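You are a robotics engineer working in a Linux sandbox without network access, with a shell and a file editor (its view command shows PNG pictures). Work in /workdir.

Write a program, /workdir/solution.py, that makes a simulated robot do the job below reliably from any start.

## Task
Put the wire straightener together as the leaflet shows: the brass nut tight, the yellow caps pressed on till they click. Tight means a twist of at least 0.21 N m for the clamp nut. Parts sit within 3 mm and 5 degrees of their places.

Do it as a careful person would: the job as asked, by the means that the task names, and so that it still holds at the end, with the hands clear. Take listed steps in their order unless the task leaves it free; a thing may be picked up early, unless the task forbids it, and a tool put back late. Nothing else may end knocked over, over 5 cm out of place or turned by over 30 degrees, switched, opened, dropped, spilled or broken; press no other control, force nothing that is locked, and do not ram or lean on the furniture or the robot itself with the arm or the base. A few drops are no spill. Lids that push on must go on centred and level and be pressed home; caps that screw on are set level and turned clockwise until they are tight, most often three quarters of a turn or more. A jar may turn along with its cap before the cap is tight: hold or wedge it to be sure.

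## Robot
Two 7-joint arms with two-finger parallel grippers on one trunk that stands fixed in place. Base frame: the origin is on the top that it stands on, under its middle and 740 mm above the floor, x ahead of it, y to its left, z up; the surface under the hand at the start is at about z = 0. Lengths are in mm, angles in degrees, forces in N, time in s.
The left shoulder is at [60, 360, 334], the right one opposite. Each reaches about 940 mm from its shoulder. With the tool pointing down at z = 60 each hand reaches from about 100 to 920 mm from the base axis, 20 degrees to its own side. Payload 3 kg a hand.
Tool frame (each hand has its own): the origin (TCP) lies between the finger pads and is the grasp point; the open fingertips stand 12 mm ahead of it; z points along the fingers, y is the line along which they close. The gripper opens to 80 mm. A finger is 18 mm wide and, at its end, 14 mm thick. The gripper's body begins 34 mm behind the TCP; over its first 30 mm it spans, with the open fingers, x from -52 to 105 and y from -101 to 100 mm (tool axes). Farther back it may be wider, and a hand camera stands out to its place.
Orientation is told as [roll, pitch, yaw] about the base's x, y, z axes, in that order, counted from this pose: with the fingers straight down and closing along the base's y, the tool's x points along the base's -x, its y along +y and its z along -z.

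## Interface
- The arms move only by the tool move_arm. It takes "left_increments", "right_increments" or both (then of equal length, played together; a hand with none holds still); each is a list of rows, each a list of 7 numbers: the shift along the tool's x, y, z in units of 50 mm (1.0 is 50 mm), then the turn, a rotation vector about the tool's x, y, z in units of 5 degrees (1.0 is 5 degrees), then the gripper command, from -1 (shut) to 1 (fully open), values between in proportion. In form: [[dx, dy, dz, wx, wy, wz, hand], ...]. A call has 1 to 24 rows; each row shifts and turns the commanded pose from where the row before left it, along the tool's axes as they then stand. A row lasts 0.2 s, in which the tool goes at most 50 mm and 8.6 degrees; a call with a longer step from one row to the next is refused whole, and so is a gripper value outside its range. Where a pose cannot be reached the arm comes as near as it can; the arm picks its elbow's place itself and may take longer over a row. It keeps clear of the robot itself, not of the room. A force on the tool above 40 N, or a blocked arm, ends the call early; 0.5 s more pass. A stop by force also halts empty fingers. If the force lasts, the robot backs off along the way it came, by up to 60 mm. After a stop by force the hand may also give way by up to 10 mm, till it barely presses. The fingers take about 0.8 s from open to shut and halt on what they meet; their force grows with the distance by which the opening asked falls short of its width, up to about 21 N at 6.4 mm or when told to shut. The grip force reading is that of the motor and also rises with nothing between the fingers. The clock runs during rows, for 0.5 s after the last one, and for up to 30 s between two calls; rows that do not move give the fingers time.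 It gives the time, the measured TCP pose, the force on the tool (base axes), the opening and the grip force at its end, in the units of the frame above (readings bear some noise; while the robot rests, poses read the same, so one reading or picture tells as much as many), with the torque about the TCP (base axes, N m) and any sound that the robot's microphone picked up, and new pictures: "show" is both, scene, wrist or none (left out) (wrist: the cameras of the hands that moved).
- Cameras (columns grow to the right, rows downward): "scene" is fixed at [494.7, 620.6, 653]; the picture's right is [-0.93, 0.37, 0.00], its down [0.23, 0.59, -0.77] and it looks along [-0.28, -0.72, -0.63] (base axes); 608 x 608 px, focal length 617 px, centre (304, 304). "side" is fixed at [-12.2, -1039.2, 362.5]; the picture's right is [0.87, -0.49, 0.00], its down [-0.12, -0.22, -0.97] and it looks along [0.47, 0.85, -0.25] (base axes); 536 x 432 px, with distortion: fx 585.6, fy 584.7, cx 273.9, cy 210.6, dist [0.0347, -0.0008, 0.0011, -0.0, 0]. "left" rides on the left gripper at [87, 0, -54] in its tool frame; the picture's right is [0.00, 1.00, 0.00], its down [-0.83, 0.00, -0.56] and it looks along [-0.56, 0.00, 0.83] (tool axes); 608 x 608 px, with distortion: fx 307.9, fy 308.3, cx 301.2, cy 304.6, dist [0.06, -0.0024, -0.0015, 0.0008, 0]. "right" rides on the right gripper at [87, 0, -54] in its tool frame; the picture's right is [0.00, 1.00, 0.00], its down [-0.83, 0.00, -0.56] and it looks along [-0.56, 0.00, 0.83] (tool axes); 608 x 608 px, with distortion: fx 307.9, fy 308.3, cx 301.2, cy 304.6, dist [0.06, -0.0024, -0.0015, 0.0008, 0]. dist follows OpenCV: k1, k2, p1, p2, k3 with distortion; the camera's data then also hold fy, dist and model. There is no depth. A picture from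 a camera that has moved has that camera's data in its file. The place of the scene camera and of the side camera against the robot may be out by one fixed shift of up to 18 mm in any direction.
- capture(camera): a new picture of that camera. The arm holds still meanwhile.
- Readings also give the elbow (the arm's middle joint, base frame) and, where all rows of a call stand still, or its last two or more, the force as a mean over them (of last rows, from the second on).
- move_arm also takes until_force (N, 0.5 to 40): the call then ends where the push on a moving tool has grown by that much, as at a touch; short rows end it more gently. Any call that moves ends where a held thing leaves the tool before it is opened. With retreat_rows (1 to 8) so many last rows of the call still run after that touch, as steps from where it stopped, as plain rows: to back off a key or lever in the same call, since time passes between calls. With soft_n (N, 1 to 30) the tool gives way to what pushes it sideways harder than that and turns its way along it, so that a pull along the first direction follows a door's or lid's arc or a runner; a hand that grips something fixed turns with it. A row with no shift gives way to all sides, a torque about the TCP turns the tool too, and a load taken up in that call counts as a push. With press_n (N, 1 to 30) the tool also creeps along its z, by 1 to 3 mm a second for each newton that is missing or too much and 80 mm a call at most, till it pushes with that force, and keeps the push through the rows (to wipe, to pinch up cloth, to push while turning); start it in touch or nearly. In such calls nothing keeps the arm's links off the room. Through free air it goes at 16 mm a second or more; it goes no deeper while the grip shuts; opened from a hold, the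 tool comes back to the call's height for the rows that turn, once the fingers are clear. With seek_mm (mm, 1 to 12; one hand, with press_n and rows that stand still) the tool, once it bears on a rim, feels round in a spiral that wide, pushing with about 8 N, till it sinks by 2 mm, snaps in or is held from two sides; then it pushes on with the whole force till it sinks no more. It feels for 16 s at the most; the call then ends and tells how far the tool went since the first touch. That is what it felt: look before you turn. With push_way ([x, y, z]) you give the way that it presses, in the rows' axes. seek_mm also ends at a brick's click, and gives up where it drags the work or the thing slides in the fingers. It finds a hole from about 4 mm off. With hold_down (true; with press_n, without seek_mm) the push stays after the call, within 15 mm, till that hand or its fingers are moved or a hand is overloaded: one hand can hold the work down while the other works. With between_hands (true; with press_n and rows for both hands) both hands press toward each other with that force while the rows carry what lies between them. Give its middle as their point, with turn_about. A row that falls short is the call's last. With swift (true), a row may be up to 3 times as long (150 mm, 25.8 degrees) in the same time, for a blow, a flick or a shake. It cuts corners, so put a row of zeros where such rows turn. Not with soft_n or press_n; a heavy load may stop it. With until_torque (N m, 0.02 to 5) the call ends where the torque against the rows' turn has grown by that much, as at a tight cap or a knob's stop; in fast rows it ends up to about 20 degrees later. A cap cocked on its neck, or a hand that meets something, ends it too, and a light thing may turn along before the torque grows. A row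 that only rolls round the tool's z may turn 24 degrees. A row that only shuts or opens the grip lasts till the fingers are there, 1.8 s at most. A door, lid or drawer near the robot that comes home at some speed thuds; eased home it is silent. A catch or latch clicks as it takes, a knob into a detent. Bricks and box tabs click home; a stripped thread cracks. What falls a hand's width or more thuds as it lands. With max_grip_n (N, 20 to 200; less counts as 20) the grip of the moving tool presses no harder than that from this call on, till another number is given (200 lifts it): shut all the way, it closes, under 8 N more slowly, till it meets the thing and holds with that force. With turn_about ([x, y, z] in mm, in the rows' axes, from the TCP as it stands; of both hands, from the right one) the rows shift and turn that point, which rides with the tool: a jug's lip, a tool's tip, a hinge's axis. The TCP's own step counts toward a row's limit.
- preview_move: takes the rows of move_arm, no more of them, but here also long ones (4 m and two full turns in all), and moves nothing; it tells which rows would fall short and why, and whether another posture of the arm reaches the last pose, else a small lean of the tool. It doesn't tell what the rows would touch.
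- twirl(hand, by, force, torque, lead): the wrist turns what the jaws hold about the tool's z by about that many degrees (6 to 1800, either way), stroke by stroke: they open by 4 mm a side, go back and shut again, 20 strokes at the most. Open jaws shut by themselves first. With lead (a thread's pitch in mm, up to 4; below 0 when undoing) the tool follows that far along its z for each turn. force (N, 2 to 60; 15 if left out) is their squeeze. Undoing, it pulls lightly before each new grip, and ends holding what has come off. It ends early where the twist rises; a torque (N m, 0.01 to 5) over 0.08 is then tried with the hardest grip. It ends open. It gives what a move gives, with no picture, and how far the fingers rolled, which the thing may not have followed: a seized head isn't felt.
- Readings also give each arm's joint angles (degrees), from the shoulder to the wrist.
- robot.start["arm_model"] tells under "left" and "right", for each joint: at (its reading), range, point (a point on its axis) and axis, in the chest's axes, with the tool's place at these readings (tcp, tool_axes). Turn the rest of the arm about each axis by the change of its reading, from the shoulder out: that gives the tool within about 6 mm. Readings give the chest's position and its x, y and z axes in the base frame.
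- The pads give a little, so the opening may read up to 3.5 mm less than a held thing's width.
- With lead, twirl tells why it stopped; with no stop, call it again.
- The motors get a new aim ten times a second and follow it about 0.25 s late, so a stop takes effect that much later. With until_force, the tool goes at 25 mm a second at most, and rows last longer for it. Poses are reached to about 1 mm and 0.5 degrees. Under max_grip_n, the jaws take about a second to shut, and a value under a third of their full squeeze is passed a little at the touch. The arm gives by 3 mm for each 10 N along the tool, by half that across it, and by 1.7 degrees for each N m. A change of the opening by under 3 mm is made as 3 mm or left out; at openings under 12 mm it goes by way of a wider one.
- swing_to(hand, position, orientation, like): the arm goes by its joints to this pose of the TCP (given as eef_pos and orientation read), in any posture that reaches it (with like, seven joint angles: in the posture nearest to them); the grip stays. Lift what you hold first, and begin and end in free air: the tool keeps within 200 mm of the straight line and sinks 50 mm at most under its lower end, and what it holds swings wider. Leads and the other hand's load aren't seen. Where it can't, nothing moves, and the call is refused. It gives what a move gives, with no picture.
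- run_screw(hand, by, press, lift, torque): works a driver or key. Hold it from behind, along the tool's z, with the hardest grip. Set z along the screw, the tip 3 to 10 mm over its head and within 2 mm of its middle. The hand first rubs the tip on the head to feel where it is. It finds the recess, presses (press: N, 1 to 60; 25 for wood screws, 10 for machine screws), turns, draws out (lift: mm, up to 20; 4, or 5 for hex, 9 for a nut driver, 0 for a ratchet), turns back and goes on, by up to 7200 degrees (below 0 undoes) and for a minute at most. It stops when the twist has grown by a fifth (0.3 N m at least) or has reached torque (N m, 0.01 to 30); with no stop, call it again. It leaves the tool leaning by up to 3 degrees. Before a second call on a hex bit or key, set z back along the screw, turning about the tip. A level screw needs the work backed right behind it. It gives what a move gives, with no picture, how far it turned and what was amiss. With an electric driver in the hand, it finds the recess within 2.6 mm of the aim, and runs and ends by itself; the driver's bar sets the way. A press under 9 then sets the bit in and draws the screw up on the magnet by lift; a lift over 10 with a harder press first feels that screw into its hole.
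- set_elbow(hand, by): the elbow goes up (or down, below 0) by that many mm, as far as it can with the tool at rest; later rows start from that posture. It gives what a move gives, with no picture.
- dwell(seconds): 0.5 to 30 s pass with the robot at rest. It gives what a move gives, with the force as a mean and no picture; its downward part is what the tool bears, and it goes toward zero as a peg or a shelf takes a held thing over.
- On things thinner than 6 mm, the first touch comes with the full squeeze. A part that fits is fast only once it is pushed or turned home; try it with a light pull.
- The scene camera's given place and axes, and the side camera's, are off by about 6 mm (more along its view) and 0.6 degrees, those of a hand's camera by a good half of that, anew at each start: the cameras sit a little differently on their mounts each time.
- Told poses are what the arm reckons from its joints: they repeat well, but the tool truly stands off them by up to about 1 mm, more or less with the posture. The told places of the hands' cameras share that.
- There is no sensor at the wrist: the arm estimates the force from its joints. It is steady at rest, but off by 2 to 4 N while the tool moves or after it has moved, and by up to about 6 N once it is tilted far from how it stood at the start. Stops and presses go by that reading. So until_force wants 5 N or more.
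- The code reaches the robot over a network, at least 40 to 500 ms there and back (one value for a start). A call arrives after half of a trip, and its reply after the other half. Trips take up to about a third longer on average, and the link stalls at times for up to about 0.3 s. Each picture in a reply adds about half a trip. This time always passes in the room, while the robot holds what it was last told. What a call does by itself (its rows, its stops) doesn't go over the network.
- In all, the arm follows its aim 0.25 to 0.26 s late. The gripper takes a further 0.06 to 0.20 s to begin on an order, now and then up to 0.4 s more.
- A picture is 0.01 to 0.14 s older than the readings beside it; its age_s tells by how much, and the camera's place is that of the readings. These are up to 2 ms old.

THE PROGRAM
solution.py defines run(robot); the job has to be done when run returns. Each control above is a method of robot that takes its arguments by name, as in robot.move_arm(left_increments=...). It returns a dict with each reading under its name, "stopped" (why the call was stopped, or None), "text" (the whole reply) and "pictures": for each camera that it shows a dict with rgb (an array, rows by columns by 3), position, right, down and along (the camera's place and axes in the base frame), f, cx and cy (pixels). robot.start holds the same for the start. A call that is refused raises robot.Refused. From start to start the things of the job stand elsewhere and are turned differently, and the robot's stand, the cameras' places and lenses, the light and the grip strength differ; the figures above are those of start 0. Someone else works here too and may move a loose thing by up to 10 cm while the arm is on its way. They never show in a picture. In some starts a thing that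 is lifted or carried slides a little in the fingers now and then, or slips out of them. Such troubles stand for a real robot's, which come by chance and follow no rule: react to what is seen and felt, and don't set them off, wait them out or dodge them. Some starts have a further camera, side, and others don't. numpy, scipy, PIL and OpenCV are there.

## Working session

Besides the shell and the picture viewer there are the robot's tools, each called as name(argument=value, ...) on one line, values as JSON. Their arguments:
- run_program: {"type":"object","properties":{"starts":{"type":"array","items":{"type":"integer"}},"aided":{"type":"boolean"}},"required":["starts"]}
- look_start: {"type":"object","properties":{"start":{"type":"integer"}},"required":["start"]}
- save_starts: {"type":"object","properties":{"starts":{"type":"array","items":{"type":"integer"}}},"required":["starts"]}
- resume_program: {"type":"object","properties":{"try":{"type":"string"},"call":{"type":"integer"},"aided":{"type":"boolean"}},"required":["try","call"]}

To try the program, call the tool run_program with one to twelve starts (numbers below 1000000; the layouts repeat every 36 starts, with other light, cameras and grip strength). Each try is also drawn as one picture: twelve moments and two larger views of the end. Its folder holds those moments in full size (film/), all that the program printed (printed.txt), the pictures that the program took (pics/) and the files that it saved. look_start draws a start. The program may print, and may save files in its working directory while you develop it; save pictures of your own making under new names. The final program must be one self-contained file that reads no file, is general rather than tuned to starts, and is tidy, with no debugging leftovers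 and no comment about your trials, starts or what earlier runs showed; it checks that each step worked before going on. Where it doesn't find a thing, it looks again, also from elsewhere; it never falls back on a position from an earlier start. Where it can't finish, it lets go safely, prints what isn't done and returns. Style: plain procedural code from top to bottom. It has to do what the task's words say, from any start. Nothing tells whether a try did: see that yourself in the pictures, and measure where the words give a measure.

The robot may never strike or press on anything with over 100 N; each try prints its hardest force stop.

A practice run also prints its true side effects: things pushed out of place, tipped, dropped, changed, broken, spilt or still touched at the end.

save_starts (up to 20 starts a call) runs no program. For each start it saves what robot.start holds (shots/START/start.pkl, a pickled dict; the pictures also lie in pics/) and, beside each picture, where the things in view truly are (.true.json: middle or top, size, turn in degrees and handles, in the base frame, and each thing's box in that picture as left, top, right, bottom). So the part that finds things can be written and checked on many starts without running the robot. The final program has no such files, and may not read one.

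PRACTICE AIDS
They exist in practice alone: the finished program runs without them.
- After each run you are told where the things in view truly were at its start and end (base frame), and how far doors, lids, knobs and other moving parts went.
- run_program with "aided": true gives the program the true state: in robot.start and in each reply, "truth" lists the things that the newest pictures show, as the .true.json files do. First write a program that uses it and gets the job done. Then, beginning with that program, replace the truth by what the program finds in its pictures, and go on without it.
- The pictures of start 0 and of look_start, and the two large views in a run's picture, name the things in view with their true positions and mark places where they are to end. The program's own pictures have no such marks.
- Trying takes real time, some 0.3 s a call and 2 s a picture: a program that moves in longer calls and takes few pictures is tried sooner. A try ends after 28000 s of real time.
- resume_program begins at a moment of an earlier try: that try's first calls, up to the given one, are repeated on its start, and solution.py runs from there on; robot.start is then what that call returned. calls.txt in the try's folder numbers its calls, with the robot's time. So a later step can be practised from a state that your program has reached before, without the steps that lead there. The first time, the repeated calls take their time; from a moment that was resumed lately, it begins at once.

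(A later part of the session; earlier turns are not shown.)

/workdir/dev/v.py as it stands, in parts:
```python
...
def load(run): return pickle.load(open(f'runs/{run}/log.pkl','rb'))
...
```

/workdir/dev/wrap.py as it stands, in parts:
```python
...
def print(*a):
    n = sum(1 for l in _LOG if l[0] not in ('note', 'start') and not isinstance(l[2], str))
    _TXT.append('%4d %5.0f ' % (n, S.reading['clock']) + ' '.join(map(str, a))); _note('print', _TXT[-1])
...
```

```bash
cd /workdir; cat src/10_head.py; cat src/20_arm.py
```

```text
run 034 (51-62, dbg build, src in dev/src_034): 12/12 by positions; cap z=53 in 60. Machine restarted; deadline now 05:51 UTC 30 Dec
"""Assembles the wire straightener in the leaflet's order.

Slide, clamp nut, three rollers on the plate, two on the slide, five caps, two wire guides.
Lengths are in mm and angles in degrees; a pose is a 4 x 4 matrix in the base frame.
"""
from types import SimpleNamespace

import cv2
import numpy as np
from scipy.ndimage import map_coordinates
from scipy.optimize import least_squares
from scipy.spatial.distance import cdist
from scipy.spatial.transform import Rotation

HANDS = ("left", "right")
OTHER = {"left": "right", "right": "left"}
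SIDE = {"left": 1.0, "right": -1.0}

# The plate's frame lies on the table under its middle, y along it, x toward the slide's pins.
PLATE_TOP = 16.0
PLATE_STUDS = [(-31.5, y) for y in (-64.0, 0.0, 64.0)]
SLIDE_STUDS = [(4.5, y) for y in (-32.0, 32.0)]
PINS = [(37.5, y) for y in (-42.0, 0.0, 42.0)]
SOCKETS = [(-13.5, y) for y in (-118.0, 118.0)]
BOLTS = [(x, y) for x in (-48.5, 48.5) for y in (-135.4, 135.4)]

# A part's frame lies in the middle of its underside.
HEIGHT = {"slide": 37.0, "nut": 36.0, "roller": 16.0, "cap": 15.0, "guide": 34.0}
COUNT = {"slide": 1, "nut": 1, "roller": 5, "cap": 5, "guide": 2}
ROUND = ("nut", "roller", "cap")

# How a part can lie: its turn about its own axis, and how far its top has then tipped toward +x.
UPRIGHT, UPTURNED = (0, 0), (0, 180)
FALLEN = {"slide": [], "nut": [(0, 78), UPTURNED], "roller": [(0, 90)], "cap": [(0, 90), UPTURNED],
          "guide": [(0, 90), (90, 90), UPTURNED]}

# The leaflet's steps: each part's seat in the plate's frame as x, y, z and yaw.
STEPS = ([("slide", (21.5, 0.0, PLATE_TOP, 0.0)), ("nut", (37.5, 0.0, 28.0, 0.0))]
         + [("roller", (x, y, 28.0, 0.0)) for x, y in PLATE_STUDS + SLIDE_STUDS]
         + [("cap", (x, y, 44.0, 0.0)) for x, y in PLATE_STUDS + SLIDE_STUDS]
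         + [("guide", (x, y, PLATE_TOP, 90.0)) for x, y in SOCKETS])

LEAFLET_HALF_WIDTH, LEAFLET_DEPTH, LEAFLET_HEIGHT, LEAFLET_RUN = 210.0, 193.0, 265.0, 135.0

S = SimpleNamespace()


# ---------------------------------------------------------------- poses

def frame(x=0.0, y=0.0, z=0.0, yaw=0.0, pitch=0.0, roll=0.0):
    pose = np.eye(4)
    pose[:3, :3] = Rotation.from_euler("xyz", [roll, pitch, yaw], degrees=True).as_matrix()
    pose[:3, 3] = x, y, z
    return pose


DOWN = frame(pitch=180)


def nudge(step):
    """The pose made of a shift and a rotation vector."""
    pose = np.eye(4)
    pose[:3, :3] = Rotation.from_rotvec(step[3:], degrees=True).as_matrix()
    pose[:3, 3] = step[:3]
    return pose


def step_between(a, b):
    """Shift and rotation vector that lead from a to b, in the axes of a."""
    d = np.linalg.inv(a) @ b
    return np.r_[d[:3, 3], Rotation.from_matrix(d[:3, :3]).as_rotvec(degrees=True)]


def apply(pose, points):
    return points @ pose[:3, :3].T + pose[:3, 3]


def raised(pose, by):
    return frame(z=by) @ pose


def yaw_of(pose):
    return np.degrees(np.arctan2(-pose[0, 1], pose[1, 1]))


def wrap(angle, period=360.0):
    return (angle + period / 2) % period - period / 2


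def apart(a, b):
    return np.linalg.norm(a[:2, 3] - b[:2, 3])


def ring(x, y, z, radius, n=32):
    a = np.linspace(0, 2 * np.pi, n, endpoint=False)
    return np.c_[x + radius * np.cos(a), y + radius * np.sin(a), np.full(n, z)]


def grid(*axes):
    return np.stack(np.meshgrid(*axes, indexing="ij"), -1).reshape(-1, len(axes)).astype(float)


def lathed(*rings, at=(0, 0)):
    return np.vstack([ring(*at, z, radius, 48) for z, radius in rings])


# ---------------------------------------------------------------- parts

SOLID = {"slide": grid([-29, 29], [-56, 56], [0, 12]), "nut": lathed((0, 11.25), (20, 15.6), (36, 15.6)),
         "roller": lathed((0, 20), (16, 20)), "cap": lathed((0, 11), (15, 11)), "guide": grid([-8, 8], [-14, 14], [0, 34])}


def new_part(kind, pose, lie=UPRIGHT):
    """A part whose pose is a level frame under its middle."""
    return SimpleNamespace(kind=kind, pose=pose, lie=lie, score=0.0)


def is_fallen(part):
    return part.lie in FALLEN[part.kind]


def is_stray(part):
    """Whether a part lies askew, as it does on or against something else."""
    return part.lie != UPRIGHT and not is_fallen(part)


def own_frame(part):
    """The part's own frame as seen from its pose."""
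    turn = frame(pitch=part.lie[1]) @ frame(yaw=part.lie[0])
    corners = apply(turn, SOLID[part.kind])
    low, high = corners.min(0), corners.max(0)
    return frame(*-(low + high)[:2] / 2, -low[2]) @ turn


def solid_of(part):
    return apply(own_frame(part), SOLID[part.kind])


def on_its_side(lie):
    return lie not in (UPRIGHT, UPTURNED)


def turns_of(part):
    """The turns about the vertical after which a part looks the same."""
    if is_stray(part):
        return (0, 180)
    if part.kind == "slide" or on_its_side(part.lie):
        return (0,)
    return range(0, 360, 15) if part.kind in ROUND else (0, 180)


def turned_toward(part, pose, target):
    """Of the poses in which a part looks as it does in this one, that which is turned most like the target."""
    return pose @ frame(yaw=min(turns_of(part), key=lambda t: abs(wrap(yaw_of(pose) + t - yaw_of(target)))))


def alike(a, b):
    """Whether two parts are of one kind and lie in the same way."""
    turn = wrap(yaw_of(turned_toward(a, a.pose, b.pose)) - yaw_of(b.pose))
    return a.kind == b.kind and a.lie == b.lie and abs(turn) < 45


# ---------------------------------------------------------------- kinematics

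def forward(hand, q):
    """Tool poses, joint points and joint axes for rows of joint angles."""
    model = S.model[hand]
    angle = np.radians(np.atleast_2d(q) - model["at"])
    turn = np.tile(np.eye(3), (len(angle), 1, 1))
    shift = np.tile(S.chest, (len(angle), 1))
    points, axes = [], []
    for j, (point, axis) in enumerate(zip(model["point"], model["axis"])):
        points.append(turn @ point + shift)
        axes.append(turn @ axis)
        k = np.cross(np.eye(3), axis / np.linalg.norm(axis))
        a = angle[:, j, None, None]
        turn = turn @ (np.eye(3) + np.sin(a) * k + (1 - np.cos(a)) * (k @ k))
        shift = points[-1] - turn @ point
    tool = np.tile(np.eye(4), (len(angle), 1, 1))
    tool[:, :3, :3] = turn @ model["tool_axes"].T
    tool[:, :3, 3] = turn @ model["tcp"] + shift
    return tool, np.stack(points, 1), np.stack(axes, 1)


def inverse(hand, q, goal, rounds=25, spare=4.0):
    """Moves each row of joint angles to the goal by least motion; tells which rows got there."""
    low, high = S.model[hand]["range"].T + [[spare], [-spare]]
    q = np.clip(np.atleast_2d(q), low, high)
    for _ in range(rounds + 1):
        tool, points, axes = forward(hand, q)
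        turn = goal[..., :3, :3] @ tool[:, :3, :3].transpose(0, 2, 1)
        error = np.c_[(goal[..., :3, 3] - tool[:, :3, 3]) / 300, Rotation.from_matrix(turn).as_rotvec()]
        there = np.abs(error).max(1) < 1e-3
        if there.all():
            break
        columns = np.concatenate([np.cross(axes, tool[:, None, :3, 3] - points) / 300, axes], 2)
        for _ in range(2):
            square = columns.transpose(0, 2, 1) @ columns + 2e-4 * np.eye(6)
            step = np.degrees(columns @ np.linalg.solve(square, error[..., None]))[..., 0]
            stuck = ((q <= low) & (step < 0)) | ((q >= high) & (step > 0))
            columns = columns * ~stuck[..., None]
        q = np.clip(q + step / np.maximum(1, np.abs(step).max(1, keepdims=True) / 20), low, high)
    return q, there


def awkwardness(hand, q):
    """Grows near the joints' ends and with a swung elbow or a flipped wrist."""
    low, high = S.model[hand]["range"].T
    cramped = np.maximum(0, 22 - np.minimum(q - low, high - q))
    swung = np.abs(np.sin(np.radians(q[:, 1])) * np.sin(np.radians(q[:, 2])))
    return (cramped ** 2).sum(1) / 10 + 40 * swung + 0.05 * np.abs(q[:, 2]) + 0.15 * np.abs(q[:, 4])


def postures(hand, goal):
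    """Distinct joint angles that put the tool at the goal, the easiest first."""
    x, y = goal[:2, 3] - S.model[hand]["point"][0][:2]
    bearing = -SIDE[hand] * np.degrees(np.arctan2(y, x))
    seeds = [[0, 10, 0, 130, 0, 55], [0, 50, 0, 70, 0, 60]]
    for s in (1, -1):
        seeds += [[0, 20, 10 * s, 157, 145 * s, -8], [-20 * s, 20, 35 * s, 158, 145 * s, -15],
                  [0, 20, 12 * s, 160, 100 * s, -5], [-35 * s, 35, 45 * s, 130, -25 * s, 50],
                  [-55 * s, 55, 65 * s, 150, -60 * s, 45]]
    q = np.c_[seeds, np.zeros(len(seeds))]
    q[:, 6] = wrap(bearing + SIDE[hand] * yaw_of(goal) - q[:, 4] + 45) - 45
    q[:, 0] += bearing
    q, there = inverse(hand, q, goal)
    q = q[there]
    kept = []
    for row in q[np.argsort(awkwardness(hand, q))]:
        if all(np.abs(row - k).max() > 12 for k in kept):
            kept.append(row)
    return kept


# ---------------------------------------------------------------- clearance

def hand_balls(opening):
    """The hand as balls (x, y, z, radius) in the tool frame."""
    half = opening / 2
    balls = [grid([-14, 0, 14], np.linspace(-95, 95, 18), [-44], [8]),
             grid([0], np.linspace(-80, 80, 7), [-64, -95], [24]),
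             grid([-44], [-9, 9], [-58, -76], [10]), grid([-52], [-16, 16], [-50, -83], [3]),
             grid([0], [0], [-125, -165, -205, -250], [47]),
             [[0, -66, -138, 30], [65, 0, -79, 9], [48, 0, -87, 9]]]
    for s in (1, -1):
        balls += [grid([-6, 0, 6], [s * (half + 3), s * (half + 11)], [9, 2, -6], [3]),
                  grid([-4, 4], [s * (half + 14)], [-17], [7]), grid([-4, 4], [s * (half + 19)], [-29], [7]),
                  [[92, 11 * s, -60, 8], [100, 11 * s, -72, 8], [83, 11 * s, -66, 8]]]
    return np.vstack(balls)


def link_balls(points, axes):
    """Balls round the shoulder and upper arm, and round the elbow, forearm and wrist."""
    def ball(centre, radius):
        return np.c_[centre, np.full(len(centre), radius)]

    shoulder, elbow, wrist = points[:, 1], points[:, 3], points[:, 4]
    upper = [ball(shoulder + k * axes[:, 1], 62) for k in (-70, 0, 70)]
    upper += [ball(shoulder + t * (points[:, 2] - shoulder), 66) for t in (0.25, 0.5, 0.75)]
    back = axes[:, 4] * np.sign(((elbow - wrist) * axes[:, 4]).sum(1, keepdims=True))
    lower = [ball(elbow + k * axes[:, 3], 62) for k in (-52, 52)]
    lower += [ball(wrist + k * back, 60) for k in (310, 250, 200)]
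    lower += [ball(wrist + k * back + aside * axes[:, 5], radius)
              for k, aside, radius in ((140, 55, 48), (75, 78, 44), (0, 78, 52), (0, 8, 52))]
    return np.stack(upper, 1), np.stack(lower, 1)


def block(pose, x, y, half_x, half_y, radius, top):
    """An upright solid on the table: a rectangle widened by a radius."""
    return np.r_[apply(pose, np.array([x, y, 0.0]))[:2], yaw_of(pose), half_x, half_y, radius, pose[2, 3] + top]


def part_blocks(part):
    pose = part.pose
    if part.kind == "slide" and part.lie == UPRIGHT:
        return [block(pose, 0, 0, 29, 56, 0, 12)] + [block(pose, -17, y, 0, 0, 5, 37) for y in (-32, 32)]
    half_x, half_y, top = solid_of(part).max(0)
    if len(turns_of(part)) > 2:
        return [block(pose, 0, 0, 0, 0, half_x, top)]
    return [block(pose, 0, 0, half_x, half_y, 0, top)]


def obstacles(but=None):
    """Everything low that stands on the table."""
    blocks = [block(np.eye(4), 0, 0, 0, 0, 50, 60), block(np.eye(4), -25, 0, 90, 22, 3, 110)]
    if S.plate is not None:
        blocks += [block(S.plate, 0, 0, 62.5, 150, 0, PLATE_TOP)]
        blocks += [block(S.plate, x, y, 0, 0, r, top) for x, y in PLATE_STUDS for r, top in ((5, 53), (10, 28))]
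        blocks += [block(S.plate, x, y, 0, 0, 4, 40) for x, y in PINS]
        blocks += [block(S.plate, x, y, 19.5, 13.5, 0, 28) for x, y in SOCKETS]
        blocks += [block(S.plate, x, y, 0, 0, 8, 22) for x, y in BOLTS]
    for part in S.loose + S.fitted:
        if part is not but:
            blocks += part_blocks(part)
    return np.array(blocks)


def beside(points, solid):
    """How far points lie outside a block's ground plan."""
    x, y, yaw, half_x, half_y, radius, _ = solid
    local = np.abs((points[..., :2] - [x, y]) @ frame(yaw=yaw)[:2, :2]) - [half_x, half_y]
    return np.linalg.norm(np.maximum(local, 0), axis=-1) - radius


def gap_to_blocks(balls, blocks):
    gap = np.inf
    balls = balls[balls[:, 2] - balls[:, 3] < blocks[:, 6].max() + 30]
    for solid in blocks:
        near = balls[np.linalg.norm(balls[:, :2] - solid[:2], axis=1) - balls[:, 3] < solid[3:6].sum() + 30]
        if len(near):
            outside = np.hypot(np.maximum(beside(near, solid), 0), np.maximum(near[:, 2] - solid[6], 0))
            gap = min(gap, (outside - near[:, 3]).min())
    return gap


def gap_to_leaflet(balls):
    """Until the leaflet is found, all that is lower than its top counts as taken."""
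    if S.leaflet is None:
        return (balls[:, 2] - balls[:, 3] - LEAFLET_HEIGHT)[balls[:, 0] + balls[:, 3] > 380].min(initial=np.inf)
    x, y, z = apply(np.linalg.inv(S.leaflet), balls[:, :3]).T
    before = (z * LEAFLET_RUN - x * LEAFLET_HEIGHT) / np.hypot(LEAFLET_RUN, LEAFLET_HEIGHT)
    profile = np.max([before, z - LEAFLET_HEIGHT, x - LEAFLET_DEPTH], 0)
    outside = np.hypot(np.maximum(profile, 0), np.maximum(np.abs(y) - LEAFLET_HALF_WIDTH, 0))
    return (outside - balls[:, 3]).min()


def gap_to_trunk(balls):
    """To the zones that the robot keeps free round the feet of its arms and its mast."""
    feet = [block(np.eye(4), *S.model[h]["point"][0][:2], 0, 0, radius, top)
            for h in HANDS for radius, top in ((103, 190), (90, 330))]
    mast = np.hypot(balls[:, 0] + 0.11 * np.maximum(balls[:, 2] - 60, 0), balls[:, 1]) - 28 - balls[:, 3]
    return min(gap_to_blocks(balls, np.array(feet)), mast.min())


def place_balls(tools, balls):
    """The balls as they stand at each of the tool's poses."""
    centres = balls[:, :3] @ tools[:, :3, :3].transpose(0, 2, 1) + tools[:, None, :3, 3]
    return np.dstack([centres, np.tile(balls[:, 3], (len(tools), 1))])


def gap_between(a, b):
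    """The least distance between two sets of balls, posture by posture."""
    return (np.linalg.norm(a[:, :, None, :3] - b[:, None, :, :3], axis=3) - a[:, :, None, 3] - b[:, None, :, 3]).min()


def arm_gaps(hand, q, balls, blocks, other):
    """How far an arm at rows of joint angles keeps from the things, the robot's own zones and the table."""
    tools, points, axes = forward(hand, q)
    upper, lower = link_balls(points, axes)
    bulk = place_balls(tools, balls[balls[:, 3] > 7.5])
    low = np.hstack([lower, place_balls(tools, balls)]).reshape(-1, 4)
    mine, theirs = np.hstack([upper, lower, bulk]).reshape(-1, 4), whole_arm(OTHER[hand], other)
    between = (cdist(mine[:, :3], theirs[:, :3]) - mine[:, 3:] - theirs[:, 3]).min()
    things = min(gap_to_blocks(low, blocks), gap_to_leaflet(low) - 5)
    robot = min(gap_to_trunk(low), between - 20, gap_between(bulk, upper) - 17, gap_between(lower[:, 5:], upper) - 10)
    return np.array([things, robot, (low[:, 2] - low[:, 3]).min()])


def whole_arm(hand, q):
    tools, points, axes = forward(hand, q)
    balls = hand_balls(80)
    return np.hstack([*link_balls(points, axes), place_balls(tools, balls[balls[:, 3] > 8])])[0]


# ---------------------------------------------------------------- moving

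PARKED = np.array([10.0, -45, 0, 115, 0, 110, -20])
ROW_UNITS = np.array([50, 50, 50, 5, 5, 5])
FREE_AIR = np.array([8.0, 0.0, 68.0])


def joints(hand):
    return np.array(S.reading[hand + "_joint angles"], float)


def tool_pose(hand):
    roll, pitch, yaw = S.reading[hand + "_orientation"]
    return frame(*S.reading[hand + "_eef_pos"], yaw, pitch, roll) @ DOWN


def width(hand):
    return S.reading[hand + "_gripper_width"]


def note_reply(reply):
    """Keeps a reply's readings and any click; returns why the call was stopped, if it was."""
    S.reading = reply
    S.clicked |= any(line.startswith("heard") and ("snap" in line or "click" in line)
                     for line in reply["text"].splitlines())
    if reply['stopped'] or 'heard' in reply['text']: print('      !', (reply['stopped'] or '')[:110], [l for l in reply['text'].splitlines() if l.startswith('heard')]) #D
    return reply["stopped"]


def rows_for(hand, goal, stride):
    step = step_between(tool_pose(hand), goal)
    n = int(max(1, np.ceil(np.linalg.norm(step[:3]) / stride), np.ceil(np.linalg.norm(step[3:]) / 6)))
    turns = [Rotation.from_rotvec(step[3:] * i / n, degrees=True) for i in range(n)]
    return [np.r_[t.inv().apply(step[:3]), step[3:]] / n / ROW_UNITS for t in turns]


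def increments(hand, rows):
    """Rows of shifts and turns as the robot takes them, with the present grip."""
    return {hand + "_increments": [[float(v) for v in row] + [float(S.opening[hand] / 40 - 1)] for row in rows]}


def play(hand, rows, **options):
    """Runs rows of shifts and turns; returns why they stopped early, if so."""
    for i in range(0, len(rows), 24):
        if note_reply(S.robot.move_arm(**increments(hand, rows[i:i + 24]), **options)):
            break
    return S.reading["stopped"]


def move(hand, goal, stride=20.0, **options):
    """Goes straight to a pose. A plain move that ends short, as one does after a push, is taken up again."""
    stopped = play(hand, rows_for(hand, goal, stride), **options)
    if not stopped and not options and np.linalg.norm(step_between(tool_pose(hand), goal)[:3]) > 2:
        stopped = play(hand, rows_for(hand, goal, stride))
    return stopped


def set_jaws(hand, opening):
    if opening != S.opening[hand]:
        S.opening[hand] = opening
        play(hand, np.zeros((2, 6)))


def press(hand, force, rows=8, **options):
    return play(hand, np.zeros((rows, 6)), press_n=force, **options)


def subdivided(path, stride):
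    """The postures after the first along a path, no farther apart than the stride."""
    legs = [np.linspace(a, b, int(np.abs(b - a).max() / stride) + 2)[1:] for a, b in zip(path, path[1:])]
    return np.vstack(legs)


def stopover(hand, q, spread):
    """A posture near q, higher and shifted at random."""
    shift = frame(*S.random.normal(0, 110 * spread, 2), 25 + 200 * spread * S.random.random())
    goal = shift @ forward(hand, q)[0][0]
    return inverse(hand, q + S.random.normal(0, 14 * spread, 7), goal, rounds=4, spare=10)[0][0]


def shunned(hand, q):
    """Whether one of these postures is near one that the arm could not get to."""
    return any(h == hand and (np.abs(np.atleast_2d(q) - failed).max(1) < 10).any() for h, failed in S.shunned)


def find_route(hand, start, end, balls, tries=250):
    """Clear waypoints between two postures: direct if possible, else by stopovers."""
    blocks, other = obstacles(), joints(OTHER[hand])
    wanted = np.minimum(FREE_AIR, arm_gaps(hand, np.array([start, end]), balls, blocks, other) - 0.5)
    for attempt in range(tries):
        shares = [[], [0.5], [0.0, 1.0]][attempt] if attempt < 3 else np.sort(S.random.random(attempt % 2 + 1))
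        stops = [stopover(hand, start + share * (end - start), min(1, attempt / 40)) for share in shares]
        corners = [start, *stops, end]
        route = subdivided(corners, 30)
        if not shunned(hand, route[:-1]) and all((arm_gaps(hand, path, balls, blocks, other) >= wanted).all()
                                                 for path in (route, subdivided(corners, 1.5))):
            return route
    return None


def swing(hand, q):
    """Goes to a posture nearby: by the joints or, where that is refused, by the tool's poses on the same way."""
    tools = forward(hand, np.linspace(joints(hand), q, 25)[1:])[0]
    angles = Rotation.from_matrix((tools[-1] @ DOWN)[:3, :3]).as_euler("xyz", degrees=True)
    try:
        note_reply(S.robot.swing_to(hand=hand, position=tools[-1, :3, 3].tolist(), orientation=angles.tolist(),
                                    like=q.tolist()))
    except S.robot.Refused:
        rows = [step_between(a, b) / ROW_UNITS for a, b in zip([tool_pose(hand), *tools], tools)]
        if "every row is in reach" not in S.robot.preview_move(**increments(hand, rows))["text"]:
            return False
        play(hand, rows)
    return not S.reading["stopped"] and np.abs(step_between(tool_pose(hand), tools[-1])).max() < 4


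def travel(hand, q):
    """Takes the arm, with what it holds, to a posture by a clear route."""
    balls = np.vstack([hand_balls(width(hand))] + [load_of(part) for part in S.held if part.hand == hand])
    for _ in range(3):
        if np.abs(joints(hand) - q).max() < 1:
            return True
        route = find_route(hand, joints(hand), q, balls)
        failed = q if route is None else next((waypoint for waypoint in route if not swing(hand, waypoint)), None)
        if failed is None or not all(map(holding, S.held)):
            return failed is None
        print('    way barred', route is None, failed.round()) #D
        S.shunned.append((hand, failed))
        if shunned(hand, q):
            break
    return False


def park(hand):
    return np.abs(joints(hand) - PARKED).max() < 8 or travel(hand, PARKED)


def go_to(hand, goal):
    """Takes the empty hand to a pose in free air by an easy posture, with the other arm out of the way."""
    balls, blocks = hand_balls(width(hand)), obstacles()
    for q in postures(hand, goal)[:3]:
        if awkwardness(hand, q[None])[0] < 45 and (arm_gaps(hand, q, balls, blocks, PARKED) >= FREE_AIR).all():
            park(OTHER[hand])
            if travel(hand, q):
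                return True
    return False
```

```bash
cd /workdir; ls runs/035_start60 runs/035_start60/film | head -40; ls -la runs/035_start*/log.pkl; cat dev/verdict.py; cat runs/035_start60/printed.txt | head; cat dev/v.py | head -40
```

```text
runs/035_start60:
calls.txt
dbg.txt
film
film.png
log.pkl
pics
printed.txt
solution.py

runs/035_start60/film:
00_0s.png
01_34s.png
02_69s.png
03_94s.png
04_134s.png
05_419s.png
06_700s.png
07_963s.png
08_1320s.png
09_1543s.png
10_1801s.png
11_2064s.png
-rw-r--r-- 1 agent agent  63616919 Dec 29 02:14 runs/035_start53/log.pkl
-rw-r--r-- 1 agent agent 120015680 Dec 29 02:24 runs/035_start60/log.pkl
-rw-r--r-- 1 agent agent  36375219 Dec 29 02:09 runs/035_start63/log.pkl
-rw-r--r-- 1 agent agent  45225803 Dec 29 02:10 runs/035_start64/log.pkl
-rw-r--r-- 1 agent agent  41708556 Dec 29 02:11 runs/035_start65/log.pkl
-rw-r--r-- 1 agent agent  55732830 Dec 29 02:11 runs/035_start66/log.pkl
-rw-r--r-- 1 agent agent  47974311 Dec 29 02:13 runs/035_start67/log.pkl
-rw-r--r-- 1 agent agent  63527149 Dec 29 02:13 runs/035_start68/log.pkl
-rw-r--r-- 1 agent agent  48020550 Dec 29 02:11 runs/035_start69/log.pkl
-rw-r--r-- 1 agent agent  53011661 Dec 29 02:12 runs/035_start70/log.pkl
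-rw-r--r-- 1 agent agent  46783420 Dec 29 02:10 runs/035_start71/log.pkl
-rw-r--r-- 1 agent agent  57691869 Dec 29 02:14 runs/035_start72/log.pkl
"""short account of each start of a run, from dbg.txt"""
import sys,glob,re
for d in sorted(glob.glob('runs/%s_start*'%sys.argv[1]),key=lambda d:int(d.split('start')[1])):
    try: L=open(d+'/dbg.txt').read().splitlines()
    except OSError: print(d,'no dbg'); continue
    c=lambda w:sum(w in l for l in L)
    lost=[l.split('LOST')[1].split()[0] for l in L if 'LOST' in l]
    print(d[5:],L[-1].strip()[:90],'| plans',c('  plan '),'relays',c('  put '),'lost',lost,'short',c('fell short'),'notas',c('not as thought'),'noroom',c('no room'),'noplan',c('no plan'),'barred',c('way barred'),'seek',c('  seek'),'pushed',c('pushed'))
1273  2064 Not done: the nut could not be fitted; 13 parts are not in place. real 1627 s, cpu 208 s
import pickle,numpy as np,cv2
def load(run): return pickle.load(open(f'runs/{run}/log.pkl','rb'))
def tile(ims,cols,name='dev/a.png'):
    h=max(i.shape[0] for i in ims); w=max(i.shape[1] for i in ims)
    rows=(len(ims)+cols-1)//cols
    o=np.zeros((rows*h,cols*w,3),np.uint8)
    for k,i in enumerate(ims): o[k//cols*h:k//cols*h+i.shape[0],k%cols*w:k%cols*w+i.shape[1]]=i
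    cv2.imwrite(name,o[:,:,::-1])
def crop(im,c,r,s):
    M=np.array([[s,0,s*(r-c[0])],[0,s,s*(r-c[1])]],float)
    return cv2.warpAffine(im,M,(int(2*r*s),int(2*r*s)),flags=cv2.INTER_CUBIC)
def bright(im,g=1.5): return np.clip(im*g,0,255).astype(np.uint8)
```

```bash
cd /workdir; cat > dev/tw.py <<'E'
import sys,glob; sys.path.insert(0,'dev')
from v import *
import os
for d in sorted(glob.glob('runs/%s_start*'%sys.argv[1])):
    if not os.path.exists(d+'/log.pkl'): continue
    print(d)
    prev=None
    for name,kw,r in load(os.path.basename(d))[1:]:
        if name=='note' or isinstance(r,str): continue
        if name=='twirl':
            h=kw['hand']
            print('  ',h,kw.get('torque'),kw['by'],'q0',np.round(prev[h+'_joint angles']).astype(int),'-> q',np.round(r[h+'_joint angles']).astype(int),'z %.1f->%.1f'%(prev[h+'_eef_pos'][2],r[h+'_eef_pos'][2]),'tz',r[h+'_torque'][2],r['fingers rolled'],r['strokes'],'%.0fs'%(r['clock']-prev['clock']),(r['stopped'] or '')[:60])
        if name!='capture' and name!='preview_move': prev=r
E
python3 dev/tw.py 035
```

```text
runs/035_start53
   left 0.35 1800 q0 [ 42  14   3 150  -2  16 -42] -> q [ -19   30   55  145  -57   29 -195] z 68.4->64.8 tz -0.02 1090.0 7 66s 
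   left 0.35 1800 q0 [ -19   30   55  145  -57   29 -194] -> q [ -20   32   57  144  -61   31 -193] z 63.6->61.1 tz 0.06 900.0 6 65s 
   left 0.35 1800 q0 [ -20   32   57  144  -61   31 -193] -> q [ 11  18  29 148 -29  17 -39] z 61.1->60.2 tz 0.13 184.0 4 35s the twist at the wrist rose to the torque asked for
runs/035_start60
   right 0.35 1800 q0 [ 44  14   2 150  -2  16 -28] -> q [ 84  18 -32 148  30  19 120] z 68.2->64.4 tz -0.14 1070.0 7 64s 
   right 0.35 1800 q0 [ 86  19 -34 148  33  19 118] -> q [ 83  19 -31 148  31  19 120] z 63.0->60.7 tz -0.32 900.0 6 62s 
   right 0.35 1800 q0 [ 84  19 -32 148  33  18 118] -> q [ 41  16   4 150  -4  14  23] z 59.8->59.1 tz -0.06 419.0 7 62s 
   right 0.35 1800 q0 [ 41  16   4 149  -4  15  23] -> q [ 83  18 -32 148  30  19 120] z 59.1->62.3 tz -0.38 840.0 8 71s 
   right 0.31 1800 q0 [ 87  20 -34 148  35  19 116] -> q [ 91  21 -38 147  41  20 119] z 59.6->62.6 tz -0.32 721.0 6 70s 
   right 0.27 1800 q0 [ 93  22 -40 147  42  21 119] -> q [ 92  20 -39 147  40  20 118] z 60.0->63.7 tz -0.19 721.0 7 68s 
   right 0.27 1800 q0 [ 95  23 -41 146  43  22 117] -> q [ 82  20 -28 146  30  18  94] z 59.7->60.0 tz -0.21 180.0 2 35s the grip shut on nothing
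   right 0.27 1800 q0 [ 81  19 -27 146  31  18  92] -> q [ 81  19 -27 146  31  18  92] z 60.2->60.1 tz -0.21 0.0 0 2s the jaws are shut, and hold nothing
runs/035_start63
   left 0.35 1800 q0 [ 52  22   2 135  -1  23 -20] -> q [  -4   39   53  131  -56   38 -194] z 66.7->64.6 tz 0.04 1110.0 7 66s 
   left 0.35 1800 q0 [  -4   39   53  131  -56   37 -194] -> q [  -6   42   55  130  -59   39 -192] z 63.2->60.7 tz 0.1 900.0 6 64s 
   left 0.35 1800 q0 [  -6   42   55  130  -59   39 -193] -> q [ 14  28  35 133 -36  28 -71] z 60.7->64.4 tz -0.03 580.0 8 75s the twist at the wrist rose to the torque asked for
runs/035_start64
   left 0.35 1800 q0 [ 52  22   2 135  -2  23 -20] -> q [  -3   39   53  131  -56   38 -194] z 67.4->64.4 tz -0.05 1110.0 7 66s 
   left 0.35 1800 q0 [  -3   39   52  130  -56   37 -194] -> q [  -4   41   54  130  -59   39 -192] z 62.3->59.2 tz -0.11 900.0 6 64s 
   left 0.35 1800 q0 [  -5   41   54  130  -59   38 -192] -> q [   0   37   49  131  -52   34 -152] z 59.3->59.0 tz -0.21 140.0 3 26s the twist at the wrist rose to the torque asked for
runs/035_start65
   right 0.35 1800 q0 [ 64  34   1 113  -2  32  -8] -> q [ 85  36 -19 112  19  34 119] z 66.8->63.2 tz -0.08 1040.0 7 66s 
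   right 0.35 1800 q0 [ 86  37 -20 112  22  34 117] -> q [ 84  37 -18 112  20  33 119] z 62.2->59.9 tz -0.11 900.0 6 63s 
   right 0.35 1800 q0 [ 85  37 -19 112  21  34 118] -> q [ 75  35  -9 112  10  33  87] z 59.7->59.6 tz -0.23 320.0 4 39s the twist at the wrist rose to the torque asked for
runs/035_start66
   left 0.35 1800 q0 [ 60  24   2 132  -2  25 -12] -> q [   4   42   54  128  -58   40 -195] z 67.3->64.5 tz -0.08 1120.0 7 67s 
   left 0.35 1800 q0 [   4   42   54  127  -57   40 -196] -> q [   4   44   55  127  -60   42 -194] z 62.4->59.7 tz 0.08 900.0 6 63s 
   left 0.35 1800 q0 [   3   44   55  127  -60   41 -195] -> q [ 23  31  35 130 -37  29 -67] z 59.6->60.4 tz 0.01 209.0 4 38s the twist at the wrist rose to the torque asked for
runs/035_start67
   right 0.35 1800 q0 [ 52  22   2 135  -2  24 -20] -> q [ 86  26 -29 134  30  26 119] z 71.5->68.3 tz 0.03 1060.0 7 65s 
   right 0.35 1800 q0 [ 89  27 -32 133  33  27 117] -> q [ 87  27 -29 133  31  26 119] z 63.9->62.2 tz -0.1 900.0 6 64s 
   right 0.35 1800 q0 [ 87  27 -30 133  30  26 119] -> q [ 49  23   5 135  -5  22  24] z 60.1->59.9 tz 0.08 420.0 7 63s 
   right 0.35 1800 q0 [ 49  23   5 135  -5  22  24] -> q [ 86  26 -28 134  30  25 118] z 59.9->64.5 tz -0.06 840.0 6 62s 
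   right 0.31 1800 q0 [ 88  28 -31 133  32  26 117] -> q [ 51  23   3 135  -3  22   0] z 60.0->62.1 tz -0.15 400.0 6 60s the twist at the wrist rose to the torque asked for
runs/035_start68
   left 0.35 1800 q0 [ 64  17   0 145  -1  18 -11] -> q [   0   34   56  140  -59   32 -191] z 67.3->62.9 tz 0.04 1120.0 7 68s 
   left 0.35 1800 q0 [   0   35   56  140  -59   33 -191] -> q [  -2   37   58  139  -63   36 -188] z 62.8->60.2 tz -0.01 900.0 6 64s 
   left 0.35 1800 q0 [  -2   38   58  139  -63   36 -189] -> q [ 26  22  32 143 -34  21 -34] z 59.9->60.0 tz -0.04 184.0 4 37s the twist at the wrist rose to the torque asked for
runs/035_start69
   left 0.35 1800 q0 [ 44  14   2 150  -2  16 -28] -> q [ -19   31   56  145  -58   30 -199] z 66.6->63.4 tz -0.02 1110.0 7 66s 
   left 0.35 1800 q0 [ -19   30   56  145  -58   30 -199] -> q [ -20   31   56  144  -60   30 -189] z 63.4->62.1 tz 0.02 890.0 6 62s 
   left 0.35 1800 q0 [ -19   32   56  144  -60   30 -189] -> q [ -10   25   47  146  -50   24 -131] z 61.1->61.3 tz -0.02 287.0 4 38s the twist at the wrist rose to the torque asked for
runs/035_start70
   left 0.35 1800 q0 [ 51  22   3 135  -3  22 -19] -> q [  -4   40   53  130  -56   38 -193] z 67.4->63.8 tz -0.06 1110.0 7 64s 
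   left 0.35 1800 q0 [  -4   40   53  130  -56   38 -193] -> q [  -6   42   55  130  -59   39 -192] z 63.6->60.8 tz -0.02 900.0 6 62s 
   left 0.35 1800 q0 [  -6   42   55  130  -59   39 -192] -> q [ 18  27  32 134 -32  26 -55] z 59.7->64.0 tz 0.05 626.0 8 85s the twist at the wrist rose to the torque asked for
runs/035_start71
   left 0.35 1800 q0 [ 45  14   1 150  -1  16 -28] -> q [ -17   29   53  145  -56   28 -191] z 66.8->62.8 tz 0.14 1100.0 7 67s 
   left 0.35 1800 q0 [ -17   29   53  145  -56   28 -191] -> q [ -19   32   56  144  -60   31 -189] z 63.0->60.1 tz 0.09 900.0 6 65s 
   left 0.35 1800 q0 [ -19   32   55  144  -60   30 -189] -> q [ -10   26   47  146  -51   24 -135] z 59.1->58.1 tz 0.1 135.0 3 27s the twist at the wrist rose to the torque asked for
runs/035_start72
   right 0.35 1800 q0 [ 37  10   3 156  -2  14 -33] -> q [ 90  16 -42 154  37  18 120] z 70.7->66.9 tz -0.09 1080.0 7 68s 
   right 0.35 1800 q0 [ 93  18 -43 153  43  18 115] -> q [ 86  17 -37 153  38  16 119] z 63.9->59.8 tz -0.04 900.0 6 66s 
   right 0.35 1800 q0 [ 86  17 -37 153  38  16 119] -> q [ 56  13 -12 155  12  12  42] z 60.6->59.8 tz 0.12 322.0 5 51s the twist at the wrist rose to the torque asked for
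```

```bash
cd /workdir; cat dev/resume.py; cat dev/fix.py; cat dev/build.py; ls dev; sed -n 120,135p runs/035_start60/calls.txt | cut -c1-200
```

```text
import sys,pickle,base64,zlib,subprocess
run,label=sys.argv[1:3]
L=pickle.load(open(f'runs/{run}/log.pkl','rb'))
M=[l[1] for l in L if l[0]=='note' and l[1][0]=='state']
m=[m for m in M if m[1]==label]
if not m: print([(m[1],m[2]) for m in M]); sys.exit()
m=m[int(__import__("os").environ.get("K",0))]
open('/tmp/state.py','w').write('_STATE=%r\n'%base64.b64encode(zlib.compress(m[3])))
subprocess.run(['python3','dev/build.py','dbg','/tmp/state.py',*sys.argv[3:]]); off=int(open(f'runs/{run}/calls.txt').read().strip().split('\n')[-1].split()[0])-sum(1 for l in L if l[0] not in('note','start') and not isinstance(l[2],str)); print('call',m[2]+off)
def _fix():
    S.refuted=getattr(S,'refuted',[])
    for p in S.loose+S.fitted+S.held:
        if not hasattr(p,'lump'): p.lump=None
import sys,glob,re
src=''.join(open(f).read() for f in sorted(glob.glob('src/*.py')))
clean=''.join(l for l in src.splitlines(True) if not l.rstrip().endswith('#D'))
open('dev/prog.py','w').write(src+'\ndef _note(*a): pass\ndef _mark(*a): pass\n')
if len(sys.argv)>1:
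    extra=''.join(open(f).read() for f in sys.argv[2:])
    open('solution.py','w').write(src+'\n'+extra+open('dev/wrap.py').read())
else: open('solution.py','w').write(clean.rstrip()+'\n')
compile(open('solution.py').read(),'solution.py','exec')
a.png
b.png
build.py
c.png
calls.py
cam0.py
capstat.py
cover.py
e1.py
e2.py
e3.py
e4.py
ed.py
fix.py
geo.pkl
geo.py
geo2.py
geo3.py
geo4.py
inhand.py
kin0.py
lay.pkl
lay.py
lib0.py
off.py
ov.py
ov0.png
ov1.png
ov2.png
plan_all.py
prog.py
regress.py
rep.py
rests.py
resume.py
src_029
src_033
src_034
strays.pkl
t1.py
t10.py
t2.py
t20.py
t21.py
t22.py
t23.py
t24.py
t25.py
t26.py
t27.py
t28.py
t29.py
t3.py
t30.py
t31.py
t32.py
t33.py
t34.py
t4.py
t5.py
t6.py
t7.py
t8.py
t9.py
tw.py
txt.py
v.py
verdict.py
wrap.py
x1.py
x2.py
x3.py
120 153.6 s move_arm
121 154.6 s move_arm
122 156.3 s move_arm
123 220.4 s twirl
124 220.5 s capture
125 221.5 s move_arm
126 283.2 s twirl
127 283.2 s capture
128 284.2 s move_arm
129 346.3 s twirl
130 346.4 s capture
131 347.4 s move_arm
132 418.7 s twirl
133 418.8 s capture
134 419.9 s move_arm
135 489.6 s twirl
```

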